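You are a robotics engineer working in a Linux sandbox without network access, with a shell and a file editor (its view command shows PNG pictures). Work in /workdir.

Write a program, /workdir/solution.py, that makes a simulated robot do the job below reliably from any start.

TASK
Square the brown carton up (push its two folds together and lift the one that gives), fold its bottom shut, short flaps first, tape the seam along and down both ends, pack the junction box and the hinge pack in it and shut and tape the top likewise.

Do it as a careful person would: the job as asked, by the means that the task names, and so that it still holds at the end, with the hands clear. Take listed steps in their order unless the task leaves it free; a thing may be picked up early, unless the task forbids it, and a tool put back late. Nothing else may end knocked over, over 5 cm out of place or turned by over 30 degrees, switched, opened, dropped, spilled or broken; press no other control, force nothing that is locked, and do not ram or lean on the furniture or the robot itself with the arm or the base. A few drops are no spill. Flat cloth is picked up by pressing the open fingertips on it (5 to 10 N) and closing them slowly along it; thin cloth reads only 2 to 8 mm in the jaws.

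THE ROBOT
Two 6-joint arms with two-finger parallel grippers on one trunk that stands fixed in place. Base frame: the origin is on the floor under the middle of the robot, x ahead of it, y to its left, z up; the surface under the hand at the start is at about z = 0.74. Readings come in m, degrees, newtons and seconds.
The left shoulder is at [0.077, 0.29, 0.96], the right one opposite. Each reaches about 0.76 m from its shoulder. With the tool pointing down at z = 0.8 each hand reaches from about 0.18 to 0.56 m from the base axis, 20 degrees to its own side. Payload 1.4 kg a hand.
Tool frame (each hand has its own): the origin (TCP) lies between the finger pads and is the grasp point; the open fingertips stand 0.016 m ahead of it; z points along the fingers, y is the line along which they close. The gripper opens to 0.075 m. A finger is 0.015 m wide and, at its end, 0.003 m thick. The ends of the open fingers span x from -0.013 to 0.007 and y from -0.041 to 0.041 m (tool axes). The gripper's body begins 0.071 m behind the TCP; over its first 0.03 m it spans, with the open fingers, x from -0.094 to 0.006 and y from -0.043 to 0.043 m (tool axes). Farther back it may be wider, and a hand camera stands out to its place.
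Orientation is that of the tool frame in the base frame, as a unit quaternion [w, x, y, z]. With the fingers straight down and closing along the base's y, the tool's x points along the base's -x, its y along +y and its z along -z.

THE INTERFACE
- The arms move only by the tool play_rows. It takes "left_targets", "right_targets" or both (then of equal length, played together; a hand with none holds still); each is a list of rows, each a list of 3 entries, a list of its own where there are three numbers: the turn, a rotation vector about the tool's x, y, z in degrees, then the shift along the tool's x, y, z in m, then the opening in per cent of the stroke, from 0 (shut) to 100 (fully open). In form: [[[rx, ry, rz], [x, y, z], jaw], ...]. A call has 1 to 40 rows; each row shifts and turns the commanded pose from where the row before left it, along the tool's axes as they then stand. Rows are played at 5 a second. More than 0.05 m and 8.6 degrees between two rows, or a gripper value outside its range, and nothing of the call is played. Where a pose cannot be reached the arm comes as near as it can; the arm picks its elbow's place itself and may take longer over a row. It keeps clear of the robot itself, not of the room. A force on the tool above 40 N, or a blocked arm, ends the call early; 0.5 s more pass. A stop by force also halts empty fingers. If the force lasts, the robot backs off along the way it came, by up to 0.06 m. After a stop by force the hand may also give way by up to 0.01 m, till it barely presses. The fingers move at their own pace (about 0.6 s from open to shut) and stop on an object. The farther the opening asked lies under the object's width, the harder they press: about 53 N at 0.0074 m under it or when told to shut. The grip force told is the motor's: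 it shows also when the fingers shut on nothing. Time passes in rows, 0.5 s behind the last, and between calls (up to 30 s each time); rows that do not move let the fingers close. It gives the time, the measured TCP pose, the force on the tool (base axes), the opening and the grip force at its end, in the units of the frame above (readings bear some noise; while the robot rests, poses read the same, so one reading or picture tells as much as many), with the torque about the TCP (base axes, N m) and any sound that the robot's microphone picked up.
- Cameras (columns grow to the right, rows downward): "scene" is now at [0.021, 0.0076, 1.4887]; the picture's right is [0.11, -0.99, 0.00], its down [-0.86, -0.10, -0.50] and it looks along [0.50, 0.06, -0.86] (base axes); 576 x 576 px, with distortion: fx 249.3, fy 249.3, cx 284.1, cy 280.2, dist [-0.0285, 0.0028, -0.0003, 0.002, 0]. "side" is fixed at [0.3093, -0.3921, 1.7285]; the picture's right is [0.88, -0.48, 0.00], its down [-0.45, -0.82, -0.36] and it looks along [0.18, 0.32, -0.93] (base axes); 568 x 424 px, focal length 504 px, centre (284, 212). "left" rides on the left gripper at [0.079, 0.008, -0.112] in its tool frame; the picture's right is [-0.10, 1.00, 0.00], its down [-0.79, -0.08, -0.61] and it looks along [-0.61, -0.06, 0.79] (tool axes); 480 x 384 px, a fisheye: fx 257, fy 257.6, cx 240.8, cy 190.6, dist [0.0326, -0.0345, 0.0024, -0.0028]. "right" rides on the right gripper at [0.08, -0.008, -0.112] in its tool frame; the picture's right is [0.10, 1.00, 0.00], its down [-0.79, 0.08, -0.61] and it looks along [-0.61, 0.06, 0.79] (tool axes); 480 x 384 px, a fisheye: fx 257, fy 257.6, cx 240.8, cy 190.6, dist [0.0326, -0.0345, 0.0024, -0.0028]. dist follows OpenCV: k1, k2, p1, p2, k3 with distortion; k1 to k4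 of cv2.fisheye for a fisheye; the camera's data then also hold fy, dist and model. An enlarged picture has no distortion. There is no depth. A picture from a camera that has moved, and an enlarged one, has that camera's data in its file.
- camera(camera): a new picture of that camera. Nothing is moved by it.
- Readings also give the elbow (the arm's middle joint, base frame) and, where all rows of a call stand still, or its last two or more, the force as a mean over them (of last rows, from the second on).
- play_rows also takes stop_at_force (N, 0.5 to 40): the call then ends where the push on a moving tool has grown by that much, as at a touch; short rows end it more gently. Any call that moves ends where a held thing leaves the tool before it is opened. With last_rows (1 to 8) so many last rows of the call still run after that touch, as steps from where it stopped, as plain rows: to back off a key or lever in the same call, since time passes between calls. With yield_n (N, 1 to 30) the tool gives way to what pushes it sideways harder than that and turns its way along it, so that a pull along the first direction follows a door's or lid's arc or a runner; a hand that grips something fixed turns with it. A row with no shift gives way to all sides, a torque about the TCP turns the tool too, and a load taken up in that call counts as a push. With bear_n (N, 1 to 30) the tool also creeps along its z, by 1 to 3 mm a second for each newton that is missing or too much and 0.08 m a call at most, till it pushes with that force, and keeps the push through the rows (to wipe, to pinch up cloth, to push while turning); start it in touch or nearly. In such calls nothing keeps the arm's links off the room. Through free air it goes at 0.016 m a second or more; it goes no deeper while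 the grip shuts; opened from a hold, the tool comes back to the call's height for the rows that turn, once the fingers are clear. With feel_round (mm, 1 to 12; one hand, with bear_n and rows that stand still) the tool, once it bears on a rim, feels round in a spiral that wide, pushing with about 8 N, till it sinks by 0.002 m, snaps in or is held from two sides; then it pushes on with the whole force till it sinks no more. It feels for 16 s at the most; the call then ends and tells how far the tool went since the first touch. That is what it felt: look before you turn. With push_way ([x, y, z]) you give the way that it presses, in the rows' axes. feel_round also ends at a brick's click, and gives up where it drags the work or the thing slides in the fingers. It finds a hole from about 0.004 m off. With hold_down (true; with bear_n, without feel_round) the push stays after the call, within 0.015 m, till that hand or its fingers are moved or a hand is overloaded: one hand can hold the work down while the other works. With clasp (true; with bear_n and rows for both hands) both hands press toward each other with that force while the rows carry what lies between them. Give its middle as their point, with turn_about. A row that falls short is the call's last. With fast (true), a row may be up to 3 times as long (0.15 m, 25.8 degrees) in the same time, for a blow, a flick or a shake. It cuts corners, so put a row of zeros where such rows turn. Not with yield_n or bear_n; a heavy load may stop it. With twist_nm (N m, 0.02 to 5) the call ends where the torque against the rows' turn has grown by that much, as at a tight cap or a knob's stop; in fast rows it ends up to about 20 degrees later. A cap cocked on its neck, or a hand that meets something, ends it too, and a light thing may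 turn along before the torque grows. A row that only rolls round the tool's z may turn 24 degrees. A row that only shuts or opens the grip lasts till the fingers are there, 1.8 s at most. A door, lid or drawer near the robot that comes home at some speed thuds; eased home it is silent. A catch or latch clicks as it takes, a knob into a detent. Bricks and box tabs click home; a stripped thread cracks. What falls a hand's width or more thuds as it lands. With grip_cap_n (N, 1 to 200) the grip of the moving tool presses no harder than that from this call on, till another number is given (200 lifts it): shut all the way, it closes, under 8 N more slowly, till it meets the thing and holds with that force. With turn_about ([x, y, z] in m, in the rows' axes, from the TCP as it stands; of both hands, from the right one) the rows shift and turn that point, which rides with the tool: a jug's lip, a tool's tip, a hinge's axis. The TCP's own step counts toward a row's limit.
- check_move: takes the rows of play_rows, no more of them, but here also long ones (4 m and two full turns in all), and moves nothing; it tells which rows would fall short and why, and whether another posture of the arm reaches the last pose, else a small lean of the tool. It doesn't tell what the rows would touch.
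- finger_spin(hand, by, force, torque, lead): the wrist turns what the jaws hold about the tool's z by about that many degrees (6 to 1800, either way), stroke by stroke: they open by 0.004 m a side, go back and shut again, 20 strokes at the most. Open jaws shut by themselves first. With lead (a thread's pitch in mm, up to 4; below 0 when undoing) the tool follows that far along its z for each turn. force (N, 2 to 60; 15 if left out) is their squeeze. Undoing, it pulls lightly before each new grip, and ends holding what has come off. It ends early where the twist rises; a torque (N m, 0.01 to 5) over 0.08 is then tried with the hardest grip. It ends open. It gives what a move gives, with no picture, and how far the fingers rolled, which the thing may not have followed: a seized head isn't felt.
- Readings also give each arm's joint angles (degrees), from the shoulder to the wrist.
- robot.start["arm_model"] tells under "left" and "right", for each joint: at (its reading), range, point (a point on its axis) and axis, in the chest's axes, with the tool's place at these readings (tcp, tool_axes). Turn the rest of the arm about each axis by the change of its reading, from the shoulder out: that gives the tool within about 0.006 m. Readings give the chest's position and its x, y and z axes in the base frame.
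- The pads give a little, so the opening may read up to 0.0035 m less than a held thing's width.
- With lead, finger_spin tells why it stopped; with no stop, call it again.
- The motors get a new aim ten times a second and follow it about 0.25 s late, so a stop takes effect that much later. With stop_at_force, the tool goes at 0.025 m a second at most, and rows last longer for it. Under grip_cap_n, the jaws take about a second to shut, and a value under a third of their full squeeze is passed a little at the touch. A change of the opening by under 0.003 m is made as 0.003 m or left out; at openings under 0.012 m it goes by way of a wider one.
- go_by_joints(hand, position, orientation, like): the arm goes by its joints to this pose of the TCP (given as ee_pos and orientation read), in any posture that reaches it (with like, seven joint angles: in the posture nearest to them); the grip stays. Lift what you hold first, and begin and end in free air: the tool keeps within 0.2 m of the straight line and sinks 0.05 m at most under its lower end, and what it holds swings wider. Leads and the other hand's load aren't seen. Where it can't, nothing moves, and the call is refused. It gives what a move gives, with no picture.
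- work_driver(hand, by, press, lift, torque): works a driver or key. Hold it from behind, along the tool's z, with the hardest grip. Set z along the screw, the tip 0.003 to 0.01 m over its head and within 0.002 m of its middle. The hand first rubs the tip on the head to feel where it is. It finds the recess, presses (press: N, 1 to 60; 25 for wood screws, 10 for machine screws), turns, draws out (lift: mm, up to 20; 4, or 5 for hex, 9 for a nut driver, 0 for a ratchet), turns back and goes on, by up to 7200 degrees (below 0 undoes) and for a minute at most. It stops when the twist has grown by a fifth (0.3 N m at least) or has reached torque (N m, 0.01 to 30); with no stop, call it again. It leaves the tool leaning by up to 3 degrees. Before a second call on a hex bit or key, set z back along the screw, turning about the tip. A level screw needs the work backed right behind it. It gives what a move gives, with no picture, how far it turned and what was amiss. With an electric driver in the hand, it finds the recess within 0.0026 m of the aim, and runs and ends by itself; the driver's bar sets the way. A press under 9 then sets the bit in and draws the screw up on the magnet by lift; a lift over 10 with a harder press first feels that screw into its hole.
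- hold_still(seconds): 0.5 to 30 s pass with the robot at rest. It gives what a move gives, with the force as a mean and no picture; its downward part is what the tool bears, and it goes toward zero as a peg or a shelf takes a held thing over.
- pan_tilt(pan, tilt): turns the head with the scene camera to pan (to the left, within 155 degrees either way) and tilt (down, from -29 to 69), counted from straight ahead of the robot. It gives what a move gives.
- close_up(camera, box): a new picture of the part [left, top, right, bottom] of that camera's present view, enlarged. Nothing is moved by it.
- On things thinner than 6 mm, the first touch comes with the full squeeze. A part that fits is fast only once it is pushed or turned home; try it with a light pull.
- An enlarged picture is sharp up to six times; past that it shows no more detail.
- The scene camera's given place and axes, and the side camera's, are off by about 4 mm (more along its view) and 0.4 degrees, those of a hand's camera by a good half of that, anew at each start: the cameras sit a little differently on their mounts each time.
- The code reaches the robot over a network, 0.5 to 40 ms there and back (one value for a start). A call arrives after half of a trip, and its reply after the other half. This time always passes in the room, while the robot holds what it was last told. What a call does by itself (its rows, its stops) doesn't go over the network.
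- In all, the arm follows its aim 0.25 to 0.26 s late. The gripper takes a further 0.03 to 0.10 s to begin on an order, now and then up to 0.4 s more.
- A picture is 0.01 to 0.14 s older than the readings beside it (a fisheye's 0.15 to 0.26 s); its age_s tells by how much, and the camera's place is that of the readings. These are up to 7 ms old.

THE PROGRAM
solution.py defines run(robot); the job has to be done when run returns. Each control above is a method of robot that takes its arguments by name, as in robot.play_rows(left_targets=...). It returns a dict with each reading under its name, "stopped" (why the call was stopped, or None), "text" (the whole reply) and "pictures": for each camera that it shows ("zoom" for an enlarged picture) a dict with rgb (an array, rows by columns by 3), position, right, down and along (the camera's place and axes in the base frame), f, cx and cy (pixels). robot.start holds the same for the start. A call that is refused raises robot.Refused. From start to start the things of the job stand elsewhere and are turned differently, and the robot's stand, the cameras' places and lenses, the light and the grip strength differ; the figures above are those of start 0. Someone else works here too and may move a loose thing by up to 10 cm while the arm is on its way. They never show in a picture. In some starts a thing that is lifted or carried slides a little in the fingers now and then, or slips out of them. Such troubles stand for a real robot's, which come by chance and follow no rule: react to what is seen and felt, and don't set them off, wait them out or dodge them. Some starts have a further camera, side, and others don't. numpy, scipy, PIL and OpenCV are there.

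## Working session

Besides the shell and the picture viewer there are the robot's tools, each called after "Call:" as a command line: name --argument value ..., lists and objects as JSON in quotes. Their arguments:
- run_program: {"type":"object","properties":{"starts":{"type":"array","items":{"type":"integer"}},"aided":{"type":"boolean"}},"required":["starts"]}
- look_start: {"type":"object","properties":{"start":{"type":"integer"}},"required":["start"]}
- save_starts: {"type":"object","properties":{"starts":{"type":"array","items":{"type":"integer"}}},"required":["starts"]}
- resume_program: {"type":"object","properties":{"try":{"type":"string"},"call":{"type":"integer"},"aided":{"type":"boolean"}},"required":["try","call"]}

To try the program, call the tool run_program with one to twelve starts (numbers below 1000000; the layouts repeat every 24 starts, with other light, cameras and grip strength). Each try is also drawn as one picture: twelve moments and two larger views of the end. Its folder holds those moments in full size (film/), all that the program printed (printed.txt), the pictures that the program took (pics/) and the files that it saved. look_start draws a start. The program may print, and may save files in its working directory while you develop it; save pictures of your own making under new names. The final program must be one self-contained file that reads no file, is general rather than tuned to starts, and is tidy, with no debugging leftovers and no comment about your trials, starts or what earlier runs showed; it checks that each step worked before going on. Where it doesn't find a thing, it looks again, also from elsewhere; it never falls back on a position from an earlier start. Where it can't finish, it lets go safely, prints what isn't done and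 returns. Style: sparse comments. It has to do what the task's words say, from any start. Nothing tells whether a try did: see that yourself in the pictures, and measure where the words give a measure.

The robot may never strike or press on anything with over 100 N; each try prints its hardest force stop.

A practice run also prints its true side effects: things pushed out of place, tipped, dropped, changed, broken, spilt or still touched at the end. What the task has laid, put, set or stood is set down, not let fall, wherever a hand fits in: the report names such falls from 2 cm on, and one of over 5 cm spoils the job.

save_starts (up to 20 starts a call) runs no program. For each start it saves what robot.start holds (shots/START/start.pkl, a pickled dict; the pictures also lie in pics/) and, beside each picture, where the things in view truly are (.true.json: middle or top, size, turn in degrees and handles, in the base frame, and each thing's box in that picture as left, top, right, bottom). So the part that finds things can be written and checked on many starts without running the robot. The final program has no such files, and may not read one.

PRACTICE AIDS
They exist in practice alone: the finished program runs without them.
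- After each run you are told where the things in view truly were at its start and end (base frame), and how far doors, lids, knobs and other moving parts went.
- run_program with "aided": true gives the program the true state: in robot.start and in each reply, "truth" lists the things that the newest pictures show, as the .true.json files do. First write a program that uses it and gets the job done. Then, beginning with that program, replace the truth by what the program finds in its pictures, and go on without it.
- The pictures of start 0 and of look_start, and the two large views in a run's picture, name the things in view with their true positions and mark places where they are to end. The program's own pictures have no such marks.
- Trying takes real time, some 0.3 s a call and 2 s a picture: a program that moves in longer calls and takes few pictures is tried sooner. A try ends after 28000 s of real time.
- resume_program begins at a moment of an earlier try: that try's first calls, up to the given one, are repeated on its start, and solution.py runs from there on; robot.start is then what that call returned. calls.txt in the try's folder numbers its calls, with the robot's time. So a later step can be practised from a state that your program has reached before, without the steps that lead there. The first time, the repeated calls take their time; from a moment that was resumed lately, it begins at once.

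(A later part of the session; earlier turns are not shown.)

```bash
cd /workdir && cat src/work.py | sed -n 1,420p
```

```text
ORIGIN = np.zeros(3)
REST = {s: pose((0.36, k * 0.27 - 0.05, 1.03), down(-k * 15, 35)) for s, k in SIGN.items()}
NOSE, ROLLER, GUN_MIDDLE = vec(0.246, 0, -0.029), vec(0.2345, -0.0335, 0), vec(0.11, 0.015, 0)
GUN_PARTS = (ORIGIN, (0.064, 0.013, 0.016)), ((0.126, 0.027, 0), (0.055, 0.055, 0.029)), ((0.21, -0.022, 0), (0.038, 0.025, 0.029))
CORNERED = -130
ENDS = dict(left=7, right=5)
ROLLED = 63
FLEX = 0.09


def bent(flaps, changes):
    return np.array([changes.get(i, a) for i, a in enumerate(flaps)], float)


def rim(K, angle, i):
    """The middle of the crease of the standing carton's upper flap i; x points inward and z up."""
    W = K @ boards(angle, ())[i % 4][0]
    return pose(at(W, Y * CREASES[i % 2]), rot(Z, heading(W[:3, 2])))


def reared(t):
    return pose(NOSE, rot(Y, 52 * t)) @ pose(-NOSE)


def astride(flip, lean, tilt):
    """The tool in the axes of a rim, closing across it."""
    return rot(Y, -lean) @ down(flip * 90, tilt)


class Work(Job):
    drag = 1.0

    def fixtures(self):
        return [self.leaflet] + [(self.G @ pose(p), vec(*half)) for p, half in GUN_PARTS]

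    def around(self, *carton, but=None):
        solids = [(pose((0.5, 0, self.z - 0.1)), vec(1, 1, 0.1)), *self.fixtures()[:1 if but == "gun" else None]]
        solids += [solid for name, solid in self.things.items() if name != but]
        if carton:
            K, angle, flaps = carton
            solids += [(K @ P, half) for n, (P, half) in enumerate(boards(angle, flaps)) if n - 4 != but]
        return solids

    def choose_spot(self):
        """Where the carton is to stand: in good reach of both hands, with room to turn it and to lay it down to the right."""
        spots = grid(self.z)[200:440:4, 480:880:8].reshape(-1, 3)
        lacks = (0.11 - at(inv(self.bench), spots)[:, 0], 0.19 - distance(spots, [self.leaflet]), 0.115 - distance(spots - Y * 0.14, self.fixtures()[1:]))
        return spots[np.argmin(np.linalg.norm((spots[:, :2] - (0.475, -0.04)) / (0.03, 0.06), axis=1) + (np.maximum(lacks, 0) ** 2).sum(0) / 0.012 ** 2)]

    def flat_way(self, K):
        """Steps that bring the flat carton between the hands, clear of the leaflet and the gun."""
        ring = np.array([(u, v, 0) for u in np.linspace(-0.17, 0.17, 11) for v in np.linspace(-0.12, 0.12, 9) if max(abs(u) - 0.16, abs(v) - 0.11) > 0])
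        gun = self.fixtures()[1:]

        def cost(x):
            F = planar(x, self.z)
            lacks = (0.045 - distance(at(F, ring), [self.leaflet]).min(), 0.05 - distance(at(F, ring), gun).min(), -at(inv(self.bench) @ F, (0.055, -0.14, 0))[0])
            off = np.r_[(at(F, -0.07 * X)[:2] - (0.47, self.spot[1] - 0.02)) / (0.08, 0.1), wrap(x[2] + 86) / 22]
            return np.linalg.norm(off) + (np.maximum(lacks, 0) ** 2 / vec(0.025, 0.04, 0.04) ** 2).sum()

        way, steps = [vec(*K[:2, 3], heading(K[:3, 0]))], (np.indices((3, 3, 3)).reshape(3, -1).T - 1) * (0.01, 0.01, 3)
        while cost(best := min(way[-1] + steps, key=cost)) < cost(way[-1]) - 0.01:
            way.append(best)
        return np.array([planar(x, self.z + 0.011) for x in way])

    def slide(self, way):
        """Drags the flat carton along its way under the fingertips, as far as both hands reach."""
        bot, solids = self.bot, self.around()
        marks = np.array([(u, v, 0) for u in np.linspace(-0.145, 0.145, 7) for v in (-0.09, 0, 0.09)])
        paths, reach = {}, {}
        for s in SIDES:
            out = carried(way, marks) - BASE[s]
            paths[s] = np.array([[tip(BASE[s] + d, down(heading(d), np.interp(np.hypot(*d[:2]), (0.3, 0.5), (10, 30)))) for d in row] for row in out])
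            reach[s] = np.cumprod(ease(s, paths[s], solids[1:], 0.022) > 0.4, 0).sum(0)

        def merit(pair):
            n = min(reach[s][i] for s, i in zip(SIDES, pair))
            hands = [carried(paths[s][:n + 1:3, i], hull(0.022)[0][::2]) for s, i in zip(SIDES, pair)]
            return n * min(np.linalg.norm(np.diff(marks[list(pair)], axis=0)), 0.22) ** 2 * (np.linalg.norm(hands[0][:, None] - hands[1][:, :, None], axis=-1).min() > 0.045)

        pair = max(np.ndindex(len(marks), len(marks)), key=merit)
        chosen = dict(zip(SIDES, pair)) if merit(pair) else dict(right=np.argmax(reach["right"] - np.linalg.norm(marks, axis=1) * 100))
        paths = {s: paths[s][:min(reach[s][i] for s, i in chosen.items()), i] for s, i in chosen.items()}; print("slide", len(way), {s: (marks[i][:2].round(2).tolist(), len(paths[s])) for s, i in chosen.items()})
        self.travel(solids, dict.fromkeys(paths, 30), **{s: shifted(p[0], Z * 0.03) for s, p in paths.items()})
        bot.play(**{s: bot.line(s, pressing(s, p[0], -Z * 6), speed=0.07) + [pressing(s, T, (T - P)[:3, 3] * 170 - Z * 6) for P, T in zip(p, p[1:])] for s, p in paths.items()}, rest=1)
        bot.play(**{s: bot.line(s, bot.hand(s), shifted(bot.hand(s), Z * 0.05)) for s in paths})
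        self.travel(solids, **REST)
        self.see((way[len(paths["right"]) - 1] @ inv(way[0]) @ self.carton[0], *self.carton[1:]))

    def parking(self, name, half, zones):
        """The best place for a thing in the left hand's reach and out of the zones, and by how much it beats the present one."""
        others = [solid for n, solid in self.things.items() if n != name]
        spots = grid(self.z + half[2])[120:500:8, 680::8].reshape(-1, 3)
        places = np.array([self.things[name][0]] + [pose(p, rot(Z, heading(p - BASE["left"]))) for p in spots])
        points = carried(places, np.r_[CUBE, [Y, -Y]] * half * (1, 1, 0) - Z * half[2])
        x, y, _ = np.moveaxis(at(inv(self.bench), points), -1, 0)
        far = np.linalg.norm((places[:, :3, 3] - BASE["left"])[:, :2], axis=1)
        lacks = [0.02 - np.minimum(x, -y).min(1), abs(far - 0.47) - 0.12] + [gap - distance(points, solids).min(1) for gap, solids in ((0.025, zones), (0.04, others + [self.leaflet]))]
        cost = np.maximum(lacks, 0).T @ (4, 1, 1, 2) + 0.02 * abs(far - 0.45) + 0.01 * np.linalg.norm(places[:, :3, 3] - places[0, :3, 3], axis=1)
        return places[1 + cost[1:].argmin()], cost[0] - cost[1:].min()

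    def zones(self, way):
        return ([(F, vec(0.17, 0.12, 0.1)) for F in way[::-3]] + [(way[-1] @ pose(-X * 0.25), vec(0.1, 0.06, 0.1))]
                + [(pose(self.spot + Y * 0.03, rot(Z, yaw)), vec(0.15, 0.07, 0.1)) for yaw in range(0, 180, 45)])

    def draw(self, name):
        """Draws a far thing nearer under the pad of the upper finger."""
        bot, (P, half), solids, options = self.bot, self.things[name], self.around(*self.carton, but=name), []
        for s in SIDES:
            back = unit((BASE[s] - P[:3, 3]) * (1, 1, 0))
            p = P[:3, 3] + Z * half[2] + back * min((half[:2] - 0.014) / (abs(back @ P[:3, :2]) + 1e-9))
            pull = unit(unit((BASE["left"] - p) * (1, 1, 0)) + back) * 0.1
            for flip in (1, -1):
                pad = vec(0, -flip * 0.016, 0.016)
                for lean in (40, 50, 60):
                    ends = np.array([tip(p + d, down(heading(-back) + flip * 90, lean, heading(-back)), pad) for d in (Z * 0.035, ORIGIN, pull)])
                    options.append((ease(s, ends, solids[1:], 0.032).min(), s, pad, ends))
        score, s, pad, (over, on, end) = max(options, key=lambda option: option[0]); print("draw", s, round(score, 2), pad)
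        if score < 0:
            raise Halt("a thing to pack lies out of reach")
        self.travel(solids + [(P, half)], {s: 43}, **{**REST, s: over})
        bot.go(s, pressing(s, on, -Z * 3, pad), pressing(s, end, -Z * 3, pad), speed=0.05, rest=1); st("drawn", s)
        bot.go(s, shifted(bot.hand(s), Z * 0.06))
        self.things[name] = shifted(P, (end - on)[:3, 3]), half
        self.stand_back()

    def flat(self):
        K, angle, flaps = self.carton
        yaw = heading(K[:3, 0])
        return pose((*at(K, -X * arc(SHORT / 2, angle)[0])[:2], self.z), rot(Z, yaw)), yaw, angle, flaps

    def take_flap(self, deeper):
        """The upper long flap juts over the lower short one: a finger feels for the bench, hooks it, and the hand shuts on it."""
        bot, solids = self.bot, self.around(*self.carton)
        C, yaw, *_ = self.flat()
        pad = vec(0, 0.0375, 0.016)
        lean = max(range(50, 20, -3), key=lambda lean: min(2, ik("right", tip(at(C, (0.125, -0.126, 0)), down(yaw + 180, lean, yaw + 90), pad))[1]))
        edge = lambda v, h: tip(at(C, (0.125, v, h)), down(yaw + 180, lean, yaw + 90), pad)
        L, score = attitude("left", [(at(C, (0.085, 0.025, h)), solids + body(edge(-0.1, 0.02))) for h in (0.05, 0.016)], like=down(-60, 45))
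        hold = lambda h: touch(at(C, (0.085, 0.025, h)), Z, L)
        self.travel(solids, dict(left=0, right=100), left=hold(0.04), right=edge(-0.126, 0.03))
        bot.play(left=bot.line("left", hold(0.01), pressing("left", hold(0.01), -Z * 12), speed=0.08), right=bot.line("right", edge(-0.126, -0.006), speed=0.025), rest=1); st("table", *SIDES)
        A = edge(-0.116, at(inv(C) @ bot.hand("right"), pad)[2] + 0.0025) @ pose(Z * deeper); print("lean", lean, "floor", at(inv(C) @ bot.hand("right"), pad)[2].round(4))
        aim, up = A, -A[:3, 1]
        bot.go("right", shifted(A, -C[:3, 1] * 0.01))
        for force in (0, 0.5, 2, 4, 6):
            bot.go("right", pressing("right", aim, up * force, pad), speed=0.04); st(f"hook {(at(inv(A) @ bot.hand('right'), pad) - pad)[1:].round(4) * 1000}", "right")
            aim = aim @ pose(Z * 0.7 * (pad - at(inv(A) @ bot.hand("right"), pad)))
        bot.go("right", pressing("right", aim @ pose(Y * at(inv(A) @ C, (0, -CREASES[0], 0))), up * 5), jaw=0, speed=0.03, rest=3, grip_cap_n=50); st("pinch", "right")
        bot.go("left", hold(0.01), hold(0.05))

    def crack_open(self):
        """Lifts the upper wall by its flap, level, while the left hand holds the left fold down."""
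        bot, A = self.bot, self.bot.cmd["right"]
        C, yaw, *_ = self.flat()
        L = reaching("left", down(yaw + 80, 32, -45), at(C, (-0.085, -0.02, 0.06)))
        stop = lambda h: tip(at(C, (-0.085, -0.02, h)), L)
        opened = lambda a, force=0: pressing("right", shifted(A, C[:3, :3] @ (rot(Y, -a) @ X - X) * SHORT), C[:3, :3] @ rot(Y, -0.7 * a) @ Z * force)
        self.move(left=stop(0.05))
        bot.go("left", stop(0.005), speed=0.05)
        bot.go("right", *[opened(a, 3.8) for a in (15, 30, 45)], speed=0.05, rest=2); st("lifted", "right")
        bot.go("right", pressing("right", opened(30), A[:3, 1] * 3), speed=0.06); st("lowered", "right")
        bot.grip("right", 70)
        bot.play(left=bot.line("left", stop(0.06)), right=bot.line("right", shifted(bot.hand("right"), -C[:3, 1] * 0.03 + Z * 0.01))); st("free")

    def push_folds(self, seconds):
        """Pushes the right fold, between the open fingers, toward the left one and holds it well past square, since it springs back."""
        bot = self.bot
        C, yaw, angle, _ = self.flat()
        U, pad = C[:3, 0], vec(0, -0.025, 0.016)
        L = reaching("left", down(yaw + 90, 52, yaw + 20), at(C, (-0.1, -0.01, 0.05)))
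        R = reaching("right", down(yaw + 90, 33, yaw + 180), at(C, (0.24, -0.01, 0.09)), at(C, (0.15, -0.01, 0.19)))
        stop = lambda gap, force=0.0: pressing("left", tip(at(C, (-0.104 - gap, -0.01, 0.002 + gap / 4)), L), (U - 0.3 * Z) * force)

        def push(a, force=0.0, gap=0.0):
            u, h = np.subtract(arc(SHORT, a), arc(0.028, max(a, 57)))
            way = rot(C[:3, 1], -np.interp(a, (0, 30, 90, 110, 130), (0, 15, 42, 50, 76))) @ -U
            return pressing("right", tip(at(C, (0.103 + u + gap, -0.01, 0.004 + h)), R, pad), way * force, pad)

        self.travel(self.around(*self.carton), dict(left=0, right=67), left=shifted(stop(0.025), Z * 0.025), right=shifted(push(angle, gap=0.02), Z * 0.02))
        bot.play(left=bot.line("left", stop(0.012), stop(0, 2), speed=0.05), right=bot.line("right", push(angle, gap=0.012), push(angle), speed=0.05)); st("ready", *SIDES)
        angles = np.arange(angle, 137, 3)
        bot.play(left=[stop(0, 3) if a < 122 else stop((a - 122) * 0.006) for a in angles], right=[push(a, 3) for a in angles] + [push(136, 6)], rest=round(seconds * 5)); st("top", *SIDES)
        bot.play(right=[push(a) for a in range(135, 84, -6)] + [shifted(push(85, gap=0.02), Z * 0.03)]); st("free")

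    def route(self, side, B, solids):
        bot = self.bot
        A, opening = bot.cmd[side], max(bot.opening(side), bot.jaw[side] * 0.00075)
        best = -np.inf, None
        clear = lambda T, up, back: shifted(T @ pose(-Z * back), Z * up)
        ways = [[]] + [[clear(T, up, back) for T in ends] for up, back in ((0, 0.05), (0.06, 0), (0.06, 0.05), (0.13, 0)) for ends in ((A,), (B,), (A, B))]
        ways += [[*way[:1], REST[side], *way[1:]] for way in ways[::3]]
        for way in ways:
            path = [A]
            for T in way + [B]:
                path += bot.swing(side, T, path[-1])
            ramp = np.arange(len(path)) * 0.25
            loss = 0.0
            for weight, score in ((1, clearance(side, np.array(path), solids, opening, bot.cargo[side]) / 0.025), (0.3, ik(side, np.array(path))[1] / 8)):
                loss += weight * (np.minimum(np.minimum(score[0] + ramp / 3, score[-1] + ramp[::-1] / 3), 1) - score).max()
            if -loss > best[0]:
                best = -loss, path[1:]
            if loss < 0.1:
                break
        if best[0] < -0.4: print("!! route", side, best[0])
        return best[1]

    def travel(self, solids, jaws=None, **goals):
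        return self.bot.play(**{s: self.route(s, T, solids) for s, T in goals.items()}, jaws=jaws, rest=1)

    def stand_back(self):
        self.travel(self.around(*self.carton), **PARK)

    def stand(self, K, angle, flaps, spot, yaws):
        """Tips the lying carton up by the upper flap of one end and stands it at a spot."""
        bot = self.bot
        shape = boards(angle, flaps)
        i = max((4, 6), key=lambda i: (K @ shape[4 + i][0])[2, 3])
        facing = heading(-K[:3, 1])
        foot = pose((*at(K, -Y * (HEIGHT if flaps[0] > 45 else CREASES[0] + FLAP))[:2], self.z), rot(Z, facing))
        carton = lambda F, tilt: F @ pose(R=rot(Y, tilt)) @ inv(foot) @ K
        options = [(s, g, k) for s in (-0.05, -0.025, 0, 0.025, 0.05) for g in range(-45, 50, 15) for k in (1, -1)]
        grips = np.array([shape[4 + i][0] @ pose((s, FLAP / 2 - 0.032, 0), frame(rot(Z, g) @ -Y, k * Z)) for s, g, k in options])

        def hands(F, tilt, out=0.0):
            T = carton(F, np.clip(tilt, 30, 62)) @ grips
            T[:, :, 3] = (carton(F, tilt) @ pose(Y * out) @ grips)[:, :, 3]
            return T @ pose(-TIP)

        best = -np.inf,
        for yaw in yaws:
            goal = pose(spot, rot(Z, facing + wrap(yaw + 90 - facing, 180))) @ pose(-X * (SHORT / 2 + BOARD))
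            for side in SIDES:
                score = np.min([ease(side, hands(F, tilt, out), self.around(carton(F, tilt), angle, flaps, but=i), 0.04)
                                for F, tilt, out in ((foot, 0, 0.06), (foot, 0, 0), (foot, 30, 0), (goal, 62, 0), (goal, 90, 0), (goal, 90, 0.05))], 0)
                score = np.minimum(score, 1) - [abs(s) * 4 + abs(g) / 200 + abs(yaw - yaws[0]) / 100 for s, g, _ in options]
                if score.max() > best[0]:
                    best = score.max(), side, score.argmax(), goal
        score, side, n, goal = best; print("stand", round(score, 2), side, options[n], heading(goal[:3, 0]).round())
        hand = lambda *state: hands(*state)[n]
        self.travel(self.around(K, angle, flaps), {side: 66}, **{**REST, side: hand(foot, 0, 0.06)})
        bot.go(side, hand(foot, 0), speed=0.06); st("in", side)
        bot.play(**{side: [hand(foot, tilt) for tilt in range(3, 31, 3)]}); st("raised", side)
        bot.grip(side, 0, grip_cap_n=45); st("pinch", side)
        if bot.opening(side) < 0.001: snap(); raise Halt("missed")
        bot.go(side, hand(shifted(foot, Z * 0.025), 30), hand(shifted(goal, Z * 0.025), 62), speed=0.08, spin=25); st("over", side)
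        bot.go(side, hand(goal, 62), speed=0.04); st("down", side)
        bot.grip(side, 30); st("loose", side)
        bot.play(**{side: [hand(goal, tilt) for tilt in range(64, 91, 2)]}, jaws={side: 45}); st("stood", side)
        bot.go(side, hand(goal, 90, 0.05), jaw=60, speed=0.06); st("free", side)
        self.travel(self.around(carton(goal, 90), angle, flaps), **REST)
        self.see((carton(goal, 90), angle, flaps), (K, angle, flaps))

    def stroke(self, K, angle, flaps, by):
        """Turns the shut carton on the spot with a fingertip on each of two opposite walls."""
        bot, sense = self.bot, np.sign(by)
        yaw = heading(K[:3, 0])
        first = -90 - 14 * sense + wrap(yaw + 90 + 14 * sense, 90)
        by = sense * min(abs(by), 48 - sense * (first + 90))
        out, along = (LONG / 2 + BOARD, 0.04) if abs(wrap(first - yaw, 180)) < 45 else (SHORT / 2 + BOARD, 0.055)
        turns = np.linspace(0, by, 3 + int(abs(by) / 5))
        paths = {}
        for s in SIDES:
            walls = [pose(K[:3, 3], rot(Z, first + t + 180 * (s == "left"))) for t in turns]
            point = lambda n, gap: at(walls[n], (out + gap, sense * along, HEIGHT - 0.025))
            R, score = attitude(s, [(point(n, 0.004), self.around(pose(K[:3, 3], rot(Z, turns[n]) @ K[:3, :3]), angle, flaps)) for n in (0, len(turns) // 2, -1)], like=down(-SIGN[s] * 75, 55)); print("  att", s, round(score, 2), R[:, 2].round(1), R[:, 0].round(1))
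            paths[s] = [pressing(s, touch(point(n, gap), walls[n][:3, 0], R), -walls[n][:3, 0] * (0 if gap else self.drag))
                        for n, gap in [(0, 0.022)] + [(n, 0) for n in range(len(turns))] + [(-1, 0.022)]]
        self.travel(self.around(K, angle, flaps), dict.fromkeys(SIDES, 0), **{s: p[0] for s, p in paths.items()}); st("ready", *SIDES)
        bot.play(**{s: bot.line(s, p[1], speed=0.05) + p[2:-1] + p[-2:-1] + bot.line(s, p[-1], start=p[-2]) for s, p in paths.items()}); st(f"turned {yaw + by:.0f}", *SIDES)
        return by

    def centre(self, K, angle, flaps, spot, by):
        """Takes the shut carton's left and right corner between the open fingers and slides it to a spot."""
        bot = self.bot
        yaw = wrap(heading(K[:3, 0]) + 90, 180) - 90
        shift = np.r_[spot[:2] - K[:2, 3], 0]
        steps = np.linspace(0, 1, 3 + int(max(abs(by) / 4, np.linalg.norm(shift) / 0.01)))
        paths = {}
        for s in SIDES:
            def hand(t, gap):
                C = pose(K[:3, 3] + t * shift, rot(Z, yaw + t * by + 180 * (s == "left")))
                inward = heading(C[:3, 0]) - 135
                off = np.clip(wrap(-SIGN[s] * 65 - inward), -16, 16)
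                R = down(inward + off, 52)
                p = at(C, (LONG / 2 + BOARD, SHORT / 2 + BOARD, HEIGHT - 0.028)) + rot(Z, inward - off) @ X * 0.0375 - rot(Z, inward) @ X * (gap + 0.004)
                return pressing(s, tip(p, R), rot(Z, inward - 10) @ X * (0 if gap else 1 + self.drag))
            paths[s] = [hand(0, 0.05)] + [hand(t, 0) for t in steps] + [hand(1, 0.05)]; print("  margin", s, ik(s, np.array(paths[s]))[1].min().round())
        self.travel(self.around(K, angle, flaps), dict.fromkeys(SIDES, 100), **{s: p[0] for s, p in paths.items()}); st("ready", *SIDES)
        bot.play(**{s: bot.line(s, p[1], speed=0.06) for s, p in paths.items()}); st("clamped", *SIDES)
        bot.play(**{s: p[2:-1] for s, p in paths.items()}, rest=1); st("moved", *SIDES)
        bot.play(**{s: bot.line(s, p[-1], speed=0.08) for s, p in paths.items()}); st(f"centred {yaw + by:.0f} {spot}", *SIDES)

    def turn(self, spot, by):
        """Turns the shut carton, and slides it back to the spot while its corners stand right for that."""
        K, angle, flaps = self.see()
        for _ in range(9):
            yaw = heading(K[:3, 0])
            away, slant = np.linalg.norm((spot[:2] - K[:2, 3]) / (0.025, 0.045)) > 1, wrap(yaw - CORNERED, 180)
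            if abs(by) < 7 and not away:
                return K, angle, flaps
            if away and -24 < slant < 32:
                tried = np.clip(slant + by, -20, 22) - slant
                self.centre(K, angle, flaps, spot, tried)
            else:
                tried = self.stroke(K, angle, flaps, -slant if abs(by) < 7 else by)
            K, angle, flaps = self.see()
            by -= tried + wrap(heading(K[:3, 0]) - yaw - tried, 180)
        raise Halt("the carton does not turn")

    def topple(self, K, angle, flaps):
        """Lays the upside-down carton on its side: the left hand tips it, the right one stops its foot and then lets it down."""
        bot = self.bot
        tall, wide = HEIGHT + CREASES[0] + FLAP, SHORT + 2 * BOARD
        foot = pose((*K[:2, 3], self.z), rot(Z, -90 + wrap(heading(K[:3, 0]), 180))) @ pose(X * wide / 2)
        tilted = lambda a: foot @ pose(R=rot(Y, a))
        solids = lambda a: self.around(tilted(a) @ inv(foot) @ K, angle, flaps)
        spots = dict(push=(vec(-wide, 0, tall - 0.025), -X), stop=(vec(0, 0, 0.006), X), catch=(vec(-0.095, 0, tall), Z))
        place = lambda name, a, gap: at(tilted(a), spots[name][0] + spots[name][1] * gap)
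        L, _ = attitude("left", [(place("push", a, 0.004), solids(a)) for a in (0, 45)], like=down(-70, 55))
        R, score = attitude("right", [(place("stop", 0, 0.004), solids(20))], like=down(70, 58) @ rot(Z, -90)); print(score, R.round(1))
        level = np.array([rot(tilted(68)[:3, 2], spin) @ down(heading(-foot[:3, 0]), lean) for spin in (0, -15, 15, -30, 30, -45, 45) for lean in (45, 35, 25)])
        C, score = attitude("right", [(place("catch", a, 0.01), solids(a)) for a in (40, 75)], 0.05, like=level[0], among=level); print(score, C.round(1))
        finger = lambda name, a, gap=0.0: touch(place(name, a, gap), tilted(a)[:3, :3] @ spots[name][1], dict(push=L, stop=R, catch=C)[name])
        self.travel(solids(0), dict.fromkeys(SIDES, 0), left=finger("push", 0, 0.025), right=shifted(finger("stop", 0, 0.025), Z * 0.02))
        bot.play(left=bot.line("left", finger("push", 0, 0.008), speed=0.05), right=bot.line("right", finger("stop", 0, 0.015), finger("stop", 0, 0.004), speed=0.05)); st("ready", *SIDES)
        bot.play(left=[finger("push", a) for a in range(0, 23, 2)]); st("tilted", *SIDES)
        out = shifted(finger("stop", 0, 0.11), Z * 0.04)
        bot.go("right", out)
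        bot.go("right", shifted(out, Z * 0.19), shifted(finger("catch", 60), Z * 0.05), finger("catch", 42, 0.008), jaw=66); st("catch", *SIDES)
        bot.play(left=[finger("push", a) for a in range(24, 45, 2)]); st("tipped", *SIDES); snap(0.5, "scene")
        for r in (range(42, 60, 3), range(60, 76, 3)):
            bot.play(left=bot.line("left", finger("push", 44, 0.04)), right=[finger("catch", a) for a in r]); st("down", *SIDES)
        bot.go("right", shifted(finger("catch", 75), foot[:3, 0] * 0.08 + Z * 0.01)); st("free", *SIDES)
        self.travel(solids(90), **REST)
        self.see((tilted(90) @ inv(foot) @ K, angle, flaps), (K, angle, flaps))

    def fold(self, K, angle, flaps, top=100):
        """Folds both short flaps in, each with the pad of an open finger."""
        bot, start = self.bot, min(flaps[5], flaps[7])

        def hand(s, tilt, a, gap=0.002, force=0.0):
            E = rim(K, angle, ENDS[s])
            R = E[:3, :3] @ astride(SIGN[s], np.interp(a, (0, 60), (25, 35)), tilt)
            point = vec(0.006 * np.clip(tilt / 20, 0, 1), SIGN[s] * 0.019, 0.016)
            T = tip(at(E, rot(Y, a) @ (-gap, -SIGN[s] * 0.022, 0.051)), R, point)
            return pressing(s, T, E[:3, :3] @ rot(Y, max(a - 10, 0)) @ X * force, point) if force else T, point

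        def felt(s):
            x, _, z = at(inv(rim(K, angle, ENDS[s])) @ bot.hand(s), hand(s, tilts[s], 0)[1])
            return vec(z - 0.002, x)

        options = np.arange(0, 45, 4)
        tilts = {s: options[np.argmax(np.min([ease(s, np.array([hand(s, tilt, a)[0] for tilt in options]), self.around(K, angle, bent(flaps, {5: a, 7: a}), but=i), 0.038)
                                              for a in np.linspace(start, top, 4)], 0))] for s, i in ENDS.items()}; print("fold", tilts)
        ready = {s: hand(s, tilts[s], flaps[i], 0.014)[0] for s, i in ENDS.items()}
        self.travel(self.around(K, angle, flaps), dict.fromkeys(SIDES, 51), **{s: shifted(T, Z * 0.03) for s, T in ready.items()})
        bot.play(**{s: bot.line(s, T, hand(s, tilts[s], start, force=1)[0], speed=0.04) for s, T in ready.items()}); st("touch", *SIDES)
        now, force = start, 2.5
        for _ in range(14):
            aim = min(now + 14, top)
            ok = bot.play(**{s: [blend(bot.cmd[s], hand(s, tilts[s], aim, force=force)[0], t) for t in (0.5, 1)] for s in SIDES})
            now = heading(felt("left") + felt("right")); st(f"fold {now:.0f} {force:.1f}", *SIDES)
            force = np.clip(force + np.clip((aim - now - 3) / 5, -1, 2), 1, 8)
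            if not ok or now > top - 6:
                break
        self.robot.hold_still(seconds=3)
        bot.play(**{s: [hand(s, tilts[s], top - 25 * t, force=force * max(0, 0.6 - t))[0] for t in np.linspace(0.2, 1, 5)] for s in SIDES})
        bot.play(**{s: bot.line(s, shifted(bot.cmd[s], Z * 0.05), speed=0.07) for s in SIDES}); st("released", *SIDES)

    def nip(self, K, angle, flaps):
        """Squeezes the right short flap toward its wall so that it stays down; the left hand holds the other one down."""
        bot = self.bot
        E, F = rim(K, angle, 5), rim(K, angle, 7)
        options = [(lean, tilt, aside) for lean in (10, 15, 20) for tilt in range(-16, 33, 4) for aside in (0, 0.012, 0.024, 0.036)]
        hand = lambda lean, tilt, aside, inside, h, wide: tip(at(E, (inside, aside, h)), E[:3, :3] @ astride(-1, lean, tilt), vec(0, wide / 2, 0.016))
        way = (0.036, 0.055, 0.056), (0.036, -0.042, 0.056), (0.028, -0.042, 0.029)
        solids = self.around(K, angle, bent(flaps, {5: 180, 7: 95}))
        score = np.min([ease("right", np.array([hand(*o, *w) for o in options]), solids, w[2] + 0.012) for w in way], 0); print("nip", score.max().round(2), options[score.argmax()])
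        over, deep, shut = (hand(*options[score.argmax()], *w) for w in way)
        L, score = attitude("left", [(at(F, (0.034, aside, 0.004)), self.around(K, angle, bent(flaps, {4: far, 5: 90, 6: near}), but=7))
                                     for aside, far, near in ((-0.025, 40, 0), (-0.025, 64, 0), (0.005, 31, 40))], like=down(heading(F[:3, 0]) + 22, 50)); print("hold", score.round(2), L[:, 2].round(1), L[:, 0].round(1))
        hold = lambda h: touch(at(F, (0.034, -0.025, h)), Z, L)
        self.travel(self.around(K, angle, flaps), dict(left=0, right=75), left=hold(0.055), right=over)
        bot.play(left=bot.line("left", pressing("left", hold(-0.005), -Z * 3), speed=0.04), right=bot.line("right", pressing("right", deep, -Z * 2), speed=0.04), rest=1); st("deep", *SIDES)
        bot.settle(right=deep); st("settled", *SIDES)
        bot.go("right", shifted(bot.cmd["right"], (shut - deep)[:3, 3]), jaw=39, rest=25, grip_cap_n=200); st("nipped", *SIDES)
        bot.go("right", deep, over, jaw=75, speed=0.05); st("free", *SIDES)

    def pinch(self, K, angle, flaps, i):
        """Pinches a long flap at its right corner; gives the hand's way between two angles of the flap."""
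        bot, E, flip = self.bot, rim(K, angle, i), i - 5
        hand = lambda lead, tilt, a: E @ pose(rot(Y, a) @ (0, -0.086 * flip, 0.057), astride(flip, -max(a, lead), tilt))
        options = [(lead, tilt) for lead in (-12, 0, 12, 24) for tilt in range(0, 100, 5)]
        score = np.min([ease("right", np.array([hand(*o, a) for o in options]) @ pose(-Z * back), self.around(K, angle, bent(flaps, {i: a}), but=i), wide)
                        for a, back, wide in ((flaps[i], 0.05, 0.04), (flaps[i], 0, 0.04), (30, 0.05, 0.02), (45, 0, 0), (ROLLED, 0, 0))], 0)
        score = np.minimum(score, 1) - [abs(lead) / 150 + abs(tilt - 65) / 500 for lead, tilt in options]; print("roll", score.max().round(2), options[score.argmax()])
        way = lambda a: hand(*options[score.argmax()], a)
        self.travel(self.around(K, angle, flaps), dict(right=53), right=way(flaps[i]) @ pose(-Z * 0.05))
        bot.go("right", way(flaps[i]), speed=0.06)
        bot.grip("right", 0, grip_cap_n=45); st("pinch", *SIDES)
        return lambda a, b, down: [pressing("right", way(a + t * (b - a)), -Z * np.interp(t, (0, 1), down), ORIGIN) for t in np.linspace(0, 1, 2 + int(abs(b - a) / 5))]

    def roll(self, K, angle, flaps):
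        """Rolls the long flaps in one after the other; then the left hand catches both."""
        bot = self.bot

        def let_go():
            bot.grip("right", 25)
            bot.go("right", bot.cmd["right"] @ pose(-Z * 0.055)); st("free", *SIDES)

        way = self.pinch(K, angle, flaps, 4)
        bot.play(right=way(flaps[4], ROLLED, (0, 2.5)), rest=20); st("rolled", *SIDES)
        bot.play(right=way(ROLLED, 32, (2.5, 0)))
        let_go()
        bot.go("left", shifted(bot.cmd["left"], -K[:3, 2] * 0.03), speed=0.04); st("slid", "left")
        way = self.pinch(K, angle, bent(flaps, {4: 32}), 6)
        bot.play(right=way(flaps[6], 42, (0, 3.5))); st("rolled", *SIDES); snap()
        bot.go("left", shifted(bot.hand("left") @ pose(-Z * 0.06), Z * 0.005), speed=0.06); st("out", *SIDES)
        bot.play(right=way(42, ROLLED, (3.5, 4))); st("rolled", *SIDES)
```

```bash
cd /workdir && sed -n 421,610p src/work.py
```

```text
        self.straddle(K, angle, bent(flaps, {4: 32, 6: ROLLED})); snap()
        bot.play(right=way(ROLLED, 45, (4, 0))); st("back", *SIDES)
        let_go()
        self.press(K)

    def lid_hold(self, K, h, aside=0.0, u=-0.068):
        return tip(at(K, (u, HEIGHT + h, aside)), down(heading(K[:3, 0]) + 22, np.interp(np.linalg.norm(K[:2, 3] - BASE["left"][:2]), (0.52, 0.56), (50, 60))), vec(0.006, 0, 0.016))

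    def straddle(self, K, angle, flaps):
        aside = FLAP / 2 * (np.sin(np.radians(flaps[4])) - np.sin(np.radians(flaps[6])))
        self.travel(self.around(K, angle, flaps), dict(left=100), left=self.lid_hold(K, 0.08, aside)); st("over", "left")
        self.bot.go("left", self.lid_hold(K, 0.045, aside), self.lid_hold(K, 0.035), speed=0.04); st("astride", "left")

    def press(self, K):
        """Presses both long flaps flat with the left hand and keeps it there."""
        self.bot.go("left", pressing("left", self.lid_hold(K, 0.015), -Z * 6), speed=0.04, jaw=75); st("on", "left")
        self.bot.go("left", pressing("left", self.lid_hold(K, 0), -Z * 16), speed=0.05, jaw=55, rest=1); st("on", "left")

    def shut(self):
        K, angle, flaps = self.carton
        self.fold(K, angle, flaps)
        K, angle, flaps = self.see((K, angle, bent(flaps, {5: 55, 7: 55})))
        self.nip(K, angle, flaps)
        K, angle, flaps = self.see((K, angle, bent(flaps, {5: 90, 7: 90})))
        self.roll(K, angle, flaps)
        self.see((K, angle, np.r_[flaps[:4], [90] * 4]))

    def gun_way(self, G, grip):
        """The hand's poses as the gun, loosely held, is stood up on its nose."""
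        yaw = heading(G[:3, 0])
        first = max(range(0, 45, 5), key=lambda lean: min(ik("right", pose(at(G, grip + Z * h), down(yaw, lean)))[1] for h in (0, 0.08)) - lean / 4)
        return [pose(at(G @ reared(t), grip), down(yaw, first + (75 - first) * t)) for t in np.linspace(0, 1, 18)]

    def take_gun(self, solids):
        bot, G = self.bot, self.gun()
        way = self.gun_way(G, vec(-0.003, 0, -0.003))
        self.travel(solids, dict(right=80), right=shifted(way[0], Z * 0.07))
        bot.go("right", way[0], speed=0.06)
        bot.grip("right", 0, grip_cap_n=6)
        bot.load["right"] = 2.2, ORIGIN
        bot.play(right=way, rest=2)
        bot.grip("right", 0, grip_cap_n=200)
        self.H = inv(way[-1]) @ G @ reared(1)
        bot.load["right"] = 3.3, at(self.H, GUN_MIDDLE)
        bot.go("right", shifted(way[-1], Z * 0.12)); gst(bot, "lifted")

    def lay_gun(self, G):
        bot = self.bot
        way = self.gun_way(G, inv(self.H)[:3, 3] * (1, 0, 1))
        T = G @ reared(1) @ inv(self.H)
        self.move(right=shifted(T, Z * 0.12))
        bot.go("right", shifted(T, Z * 0.03))
        bot.go("right", T, speed=0.03, rest=1); gst(bot, "nose")
        bot.load["right"] = 1.0, ORIGIN
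        bot.grip("right", 0, grip_cap_n=6)
        bot.play(right=bot.line("right", way[-1]) + way[::-1], rest=1); gst(bot, "laid")
        bot.load["right"] = 0.0, TIP
        bot.grip("right", 70, grip_cap_n=200)
        bot.go("right", shifted(way[0], Z * 0.08))

    def tape(self, K):
        """Draws tape from the seam's middle to its right end and down that end."""
        bot, U, fix = self.bot, K[:3, 0], np.zeros(3)
        R = rot(Z, heading(-U) - 5) @ rot(Y, 35) @ rot(X, 90)
        place = lambda u, h: tip(at(K, (u, HEIGHT + h, 0)) + fix, R, ROLLER) @ inv(self.H)

        def lead(u, h, way=ORIGIN, force=0.0, left=None):
            roller = at(self.H, ROLLER)
            T = pressing("right", place(u, h), way * force, roller)
            bot.play(left=left, right=bot.line("right", T, speed=0.06))
            error = at(K, (u, HEIGHT + h, 0)) - at(bot.hand("right") + FLEX * (place(u, h) - T), roller)
            fix[:] = np.clip(fix + 0.45 * (error - way * (error @ way)), -0.04, 0.04); gs(bot, error @ K[:3, :3] * -1000)
            return -error[2]

        self.move(right=place(0.12, 0.07))
        bot.go("right", place(-0.015, 0.04), rest=1); gst(bot, "over")
        self.H = inv(bot.hand("right")) @ guntruth(bot)
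        lead(-0.015, 0.018)
        lead(-0.015, 0.012, -Z, 3)
        K = shifted(K, Z * np.median([lead(u, 0.012, -Z, 7) for u in np.linspace(-0.015, 0.095, 9)]))
        lead(0.098, 0.012, -Z)
        lead(0.126, 0.012, left=bot.line("left", pressing("left", self.lid_hold(K, 0, u=-0.025), -Z * 19)))
        for _ in range(3):
            lead(0.126, -0.024)
            lead(0.12, -0.024)
            steps = [(-0.024, force) for force in (0, 1.5, 3, 4.5)] + [(-depth, 5) for depth in (0.018, 0.012, 0.01, 0.02, 0.03, 0.04, 0.048, 0.055)]
            if all(h + lead(0.116, h, -U, force) < -0.001 for h, force in steps):
                break
            bot.go("right", place(0.126, 0.012))
        lead(0.116, -0.056, -U)
        bot.go("right", place(0.135, -0.05), place(0.135, 0.07))

    def slots(self, K, half, far):
        """Ways of a thing onto the carton's floor along its far or near wall, leaned to give the fingers room."""
        floor = pose(at(K, -Y * (CREASES[1] - BOARD / 2)), rot(Z, heading(K[:3, 0])))
        across = np.cross(K[:3, 3] - BASE["left"], Z)
        ends = [floor @ pose((u, far * (0.033 - half[1]), 0.003), rot(X, far * lean)) @ pose((0, far * half[1], half[2])) for u in (-0.03, -0.022) for lean in (12, 16, 20)]
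        return [[blend(pose(at(floor, (-0.012, 0, 0.225)), rot(across, lean) @ Q[:3, :3]), Q, t) for t in (0, 0.5, 0.85, 1)] for lean in (15, 30, 45) for Q in ends]

    def grasp(self, P, half, ways, solids):
        """The best grip across a thing's width for taking it from P along one of the ways."""
        options = [(along, lean, flip) for along in (0, -0.012, 0.012, -0.024) for lean in range(-24, 62, 6) for flip in (0, 180)]
        grips = np.array([pose(R=rot(Z, flip)) @ pose((along, 0, half[2] - 0.007 - abs(lean) / 8000), down(0, lean)) for along, lean, flip in options])
        alike = P, P @ pose(R=rot(Z, 180))
        take = np.min([[ease("left", shifted(Q, Z * h) @ grips, solids, 0.075) for Q in alike] for h in (0, 0.05)], 0)
        score = np.array([np.min([take.max(0), *(ease("left", Q @ grips, solids, 2 * half[1] + 0.008) for Q in way)], 0) for way in ways])
        way, grip = np.unravel_index(np.argmax(np.minimum(score, 0.7) - [abs(along) * 8 + abs(lean) / 500 for along, lean, _ in options]), score.shape); print("grasp", score[way, grip].round(2), way, options[grip])
        return score[way, grip], alike[take[:, grip].argmax()], grips[grip], ways[way]

    def carry(self, name, ways):
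        """Takes a thing along one of the ways with the left hand and sets it down. False if no grip serves."""
        bot, (P, half), solids = self.bot, self.things[name], self.around(*self.carton, but=name)
        score, P, grip, way = self.grasp(P, half, ways, solids)
        if score < 0.2:
            return False
        self.travel(solids + [(P, half)], dict(left=100), right=REST["right"], left=shifted(P, Z * 0.05) @ grip)
        cam = self.glance("left")
        if cv2.mean(cam["wood"], cover(cam, [at(P, CUBE[1::2] * half)]))[0] < 0.35:
            bot.go("left", P @ grip, speed=0.07)
            bot.grip("left", 0, grip_cap_n=18); st("taken", "left")
            if abs(bot.opening("left") - 2 * half[1]) < 0.008:
                bot.load["left"], bot.cargo["left"] = (1.3, inv(grip)[:3, 3]), at(inv(grip), CUBE * half)
                if bot.go("left", shifted(P, Z * 0.035) @ grip) and self.travel(solids, left=way[0] @ grip) and bot.go("left", *[Q @ grip for Q in way[1:-1]], speed=0.08):
                    bot.go("left", way[-1] @ grip, speed=0.03); st("down", "left")
                    self.things[name] = way[-1], half
                    bot.load["left"] = 0.0, TIP
                    bot.grip("left", min(100, (bot.opening("left") + 0.009) / 0.00075))
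                    bot.go("left", bot.cmd["left"] @ pose(-Z * 0.03), speed=0.04)
                    bot.go("left", *[Q @ grip @ pose(-Z * 0.015) for Q in way[-3::-1]])
            bot.load["left"], bot.cargo["left"] = (0.0, TIP), np.zeros((0, 3))
            bot.grip("left", 100, grip_cap_n=200)
        self.travel(self.around(*self.carton), left=PARK["left"])
        return True

    def park(self, name, zones, anyway=False):
        for _ in range(6):
            P, half = self.good(name)
            Q, gain = self.parking(name, half, zones)
            if gain < 0.015 and not anyway:
                return
            if self.carry(name, [[shifted(Q, Z * h) for h in (0.04, 0.012, 0)]]):
                anyway = False
            else:
                self.draw(name)

    def lay_out(self):
        """Clears the goods away and brings the flat carton between the hands."""
        for _ in range(6):
            way = self.flat_way(self.carton[0])
            for name in sorted(GOODS, key=lambda name: self.things[name][0][0, 3]):
                if self.parking(name, self.things[name][1], self.zones(way))[1] > 0.015:
                    self.park(name, self.zones(way))
            way = self.flat_way(self.see()[0])
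            if len(way) < 4:
                return
            self.slide(way)

    def square(self):
        def check(angle):
            K, before, flaps = self.carton
            self.carton = K @ pose(X * (arc(SHORT / 2, angle)[0] - arc(SHORT / 2, before)[0])), angle, flaps
            self.travel(self.around(*self.carton), **REST)
            return self.see(self.carton, (K, before, flaps))[1]

        for deeper in (0, 0.002, -0.002, 0.004):
            self.lay_out()
            self.take_flap(deeper)
            if self.bot.opening("right") > 0.001:
                self.crack_open()
                self.carton[2][2] = -15
            if check(25) > 10:
                break
        else:
            raise Halt("the carton does not open")
        for seconds in (6, 4, 8, 12):
            self.push_folds(seconds)
            if check(88) > 86:
                return
        raise Halt("the carton does not stay square")

    def pack(self, name, far):
        self.carry(name, self.slots(self.see()[0], self.good(name)[1], far))
```

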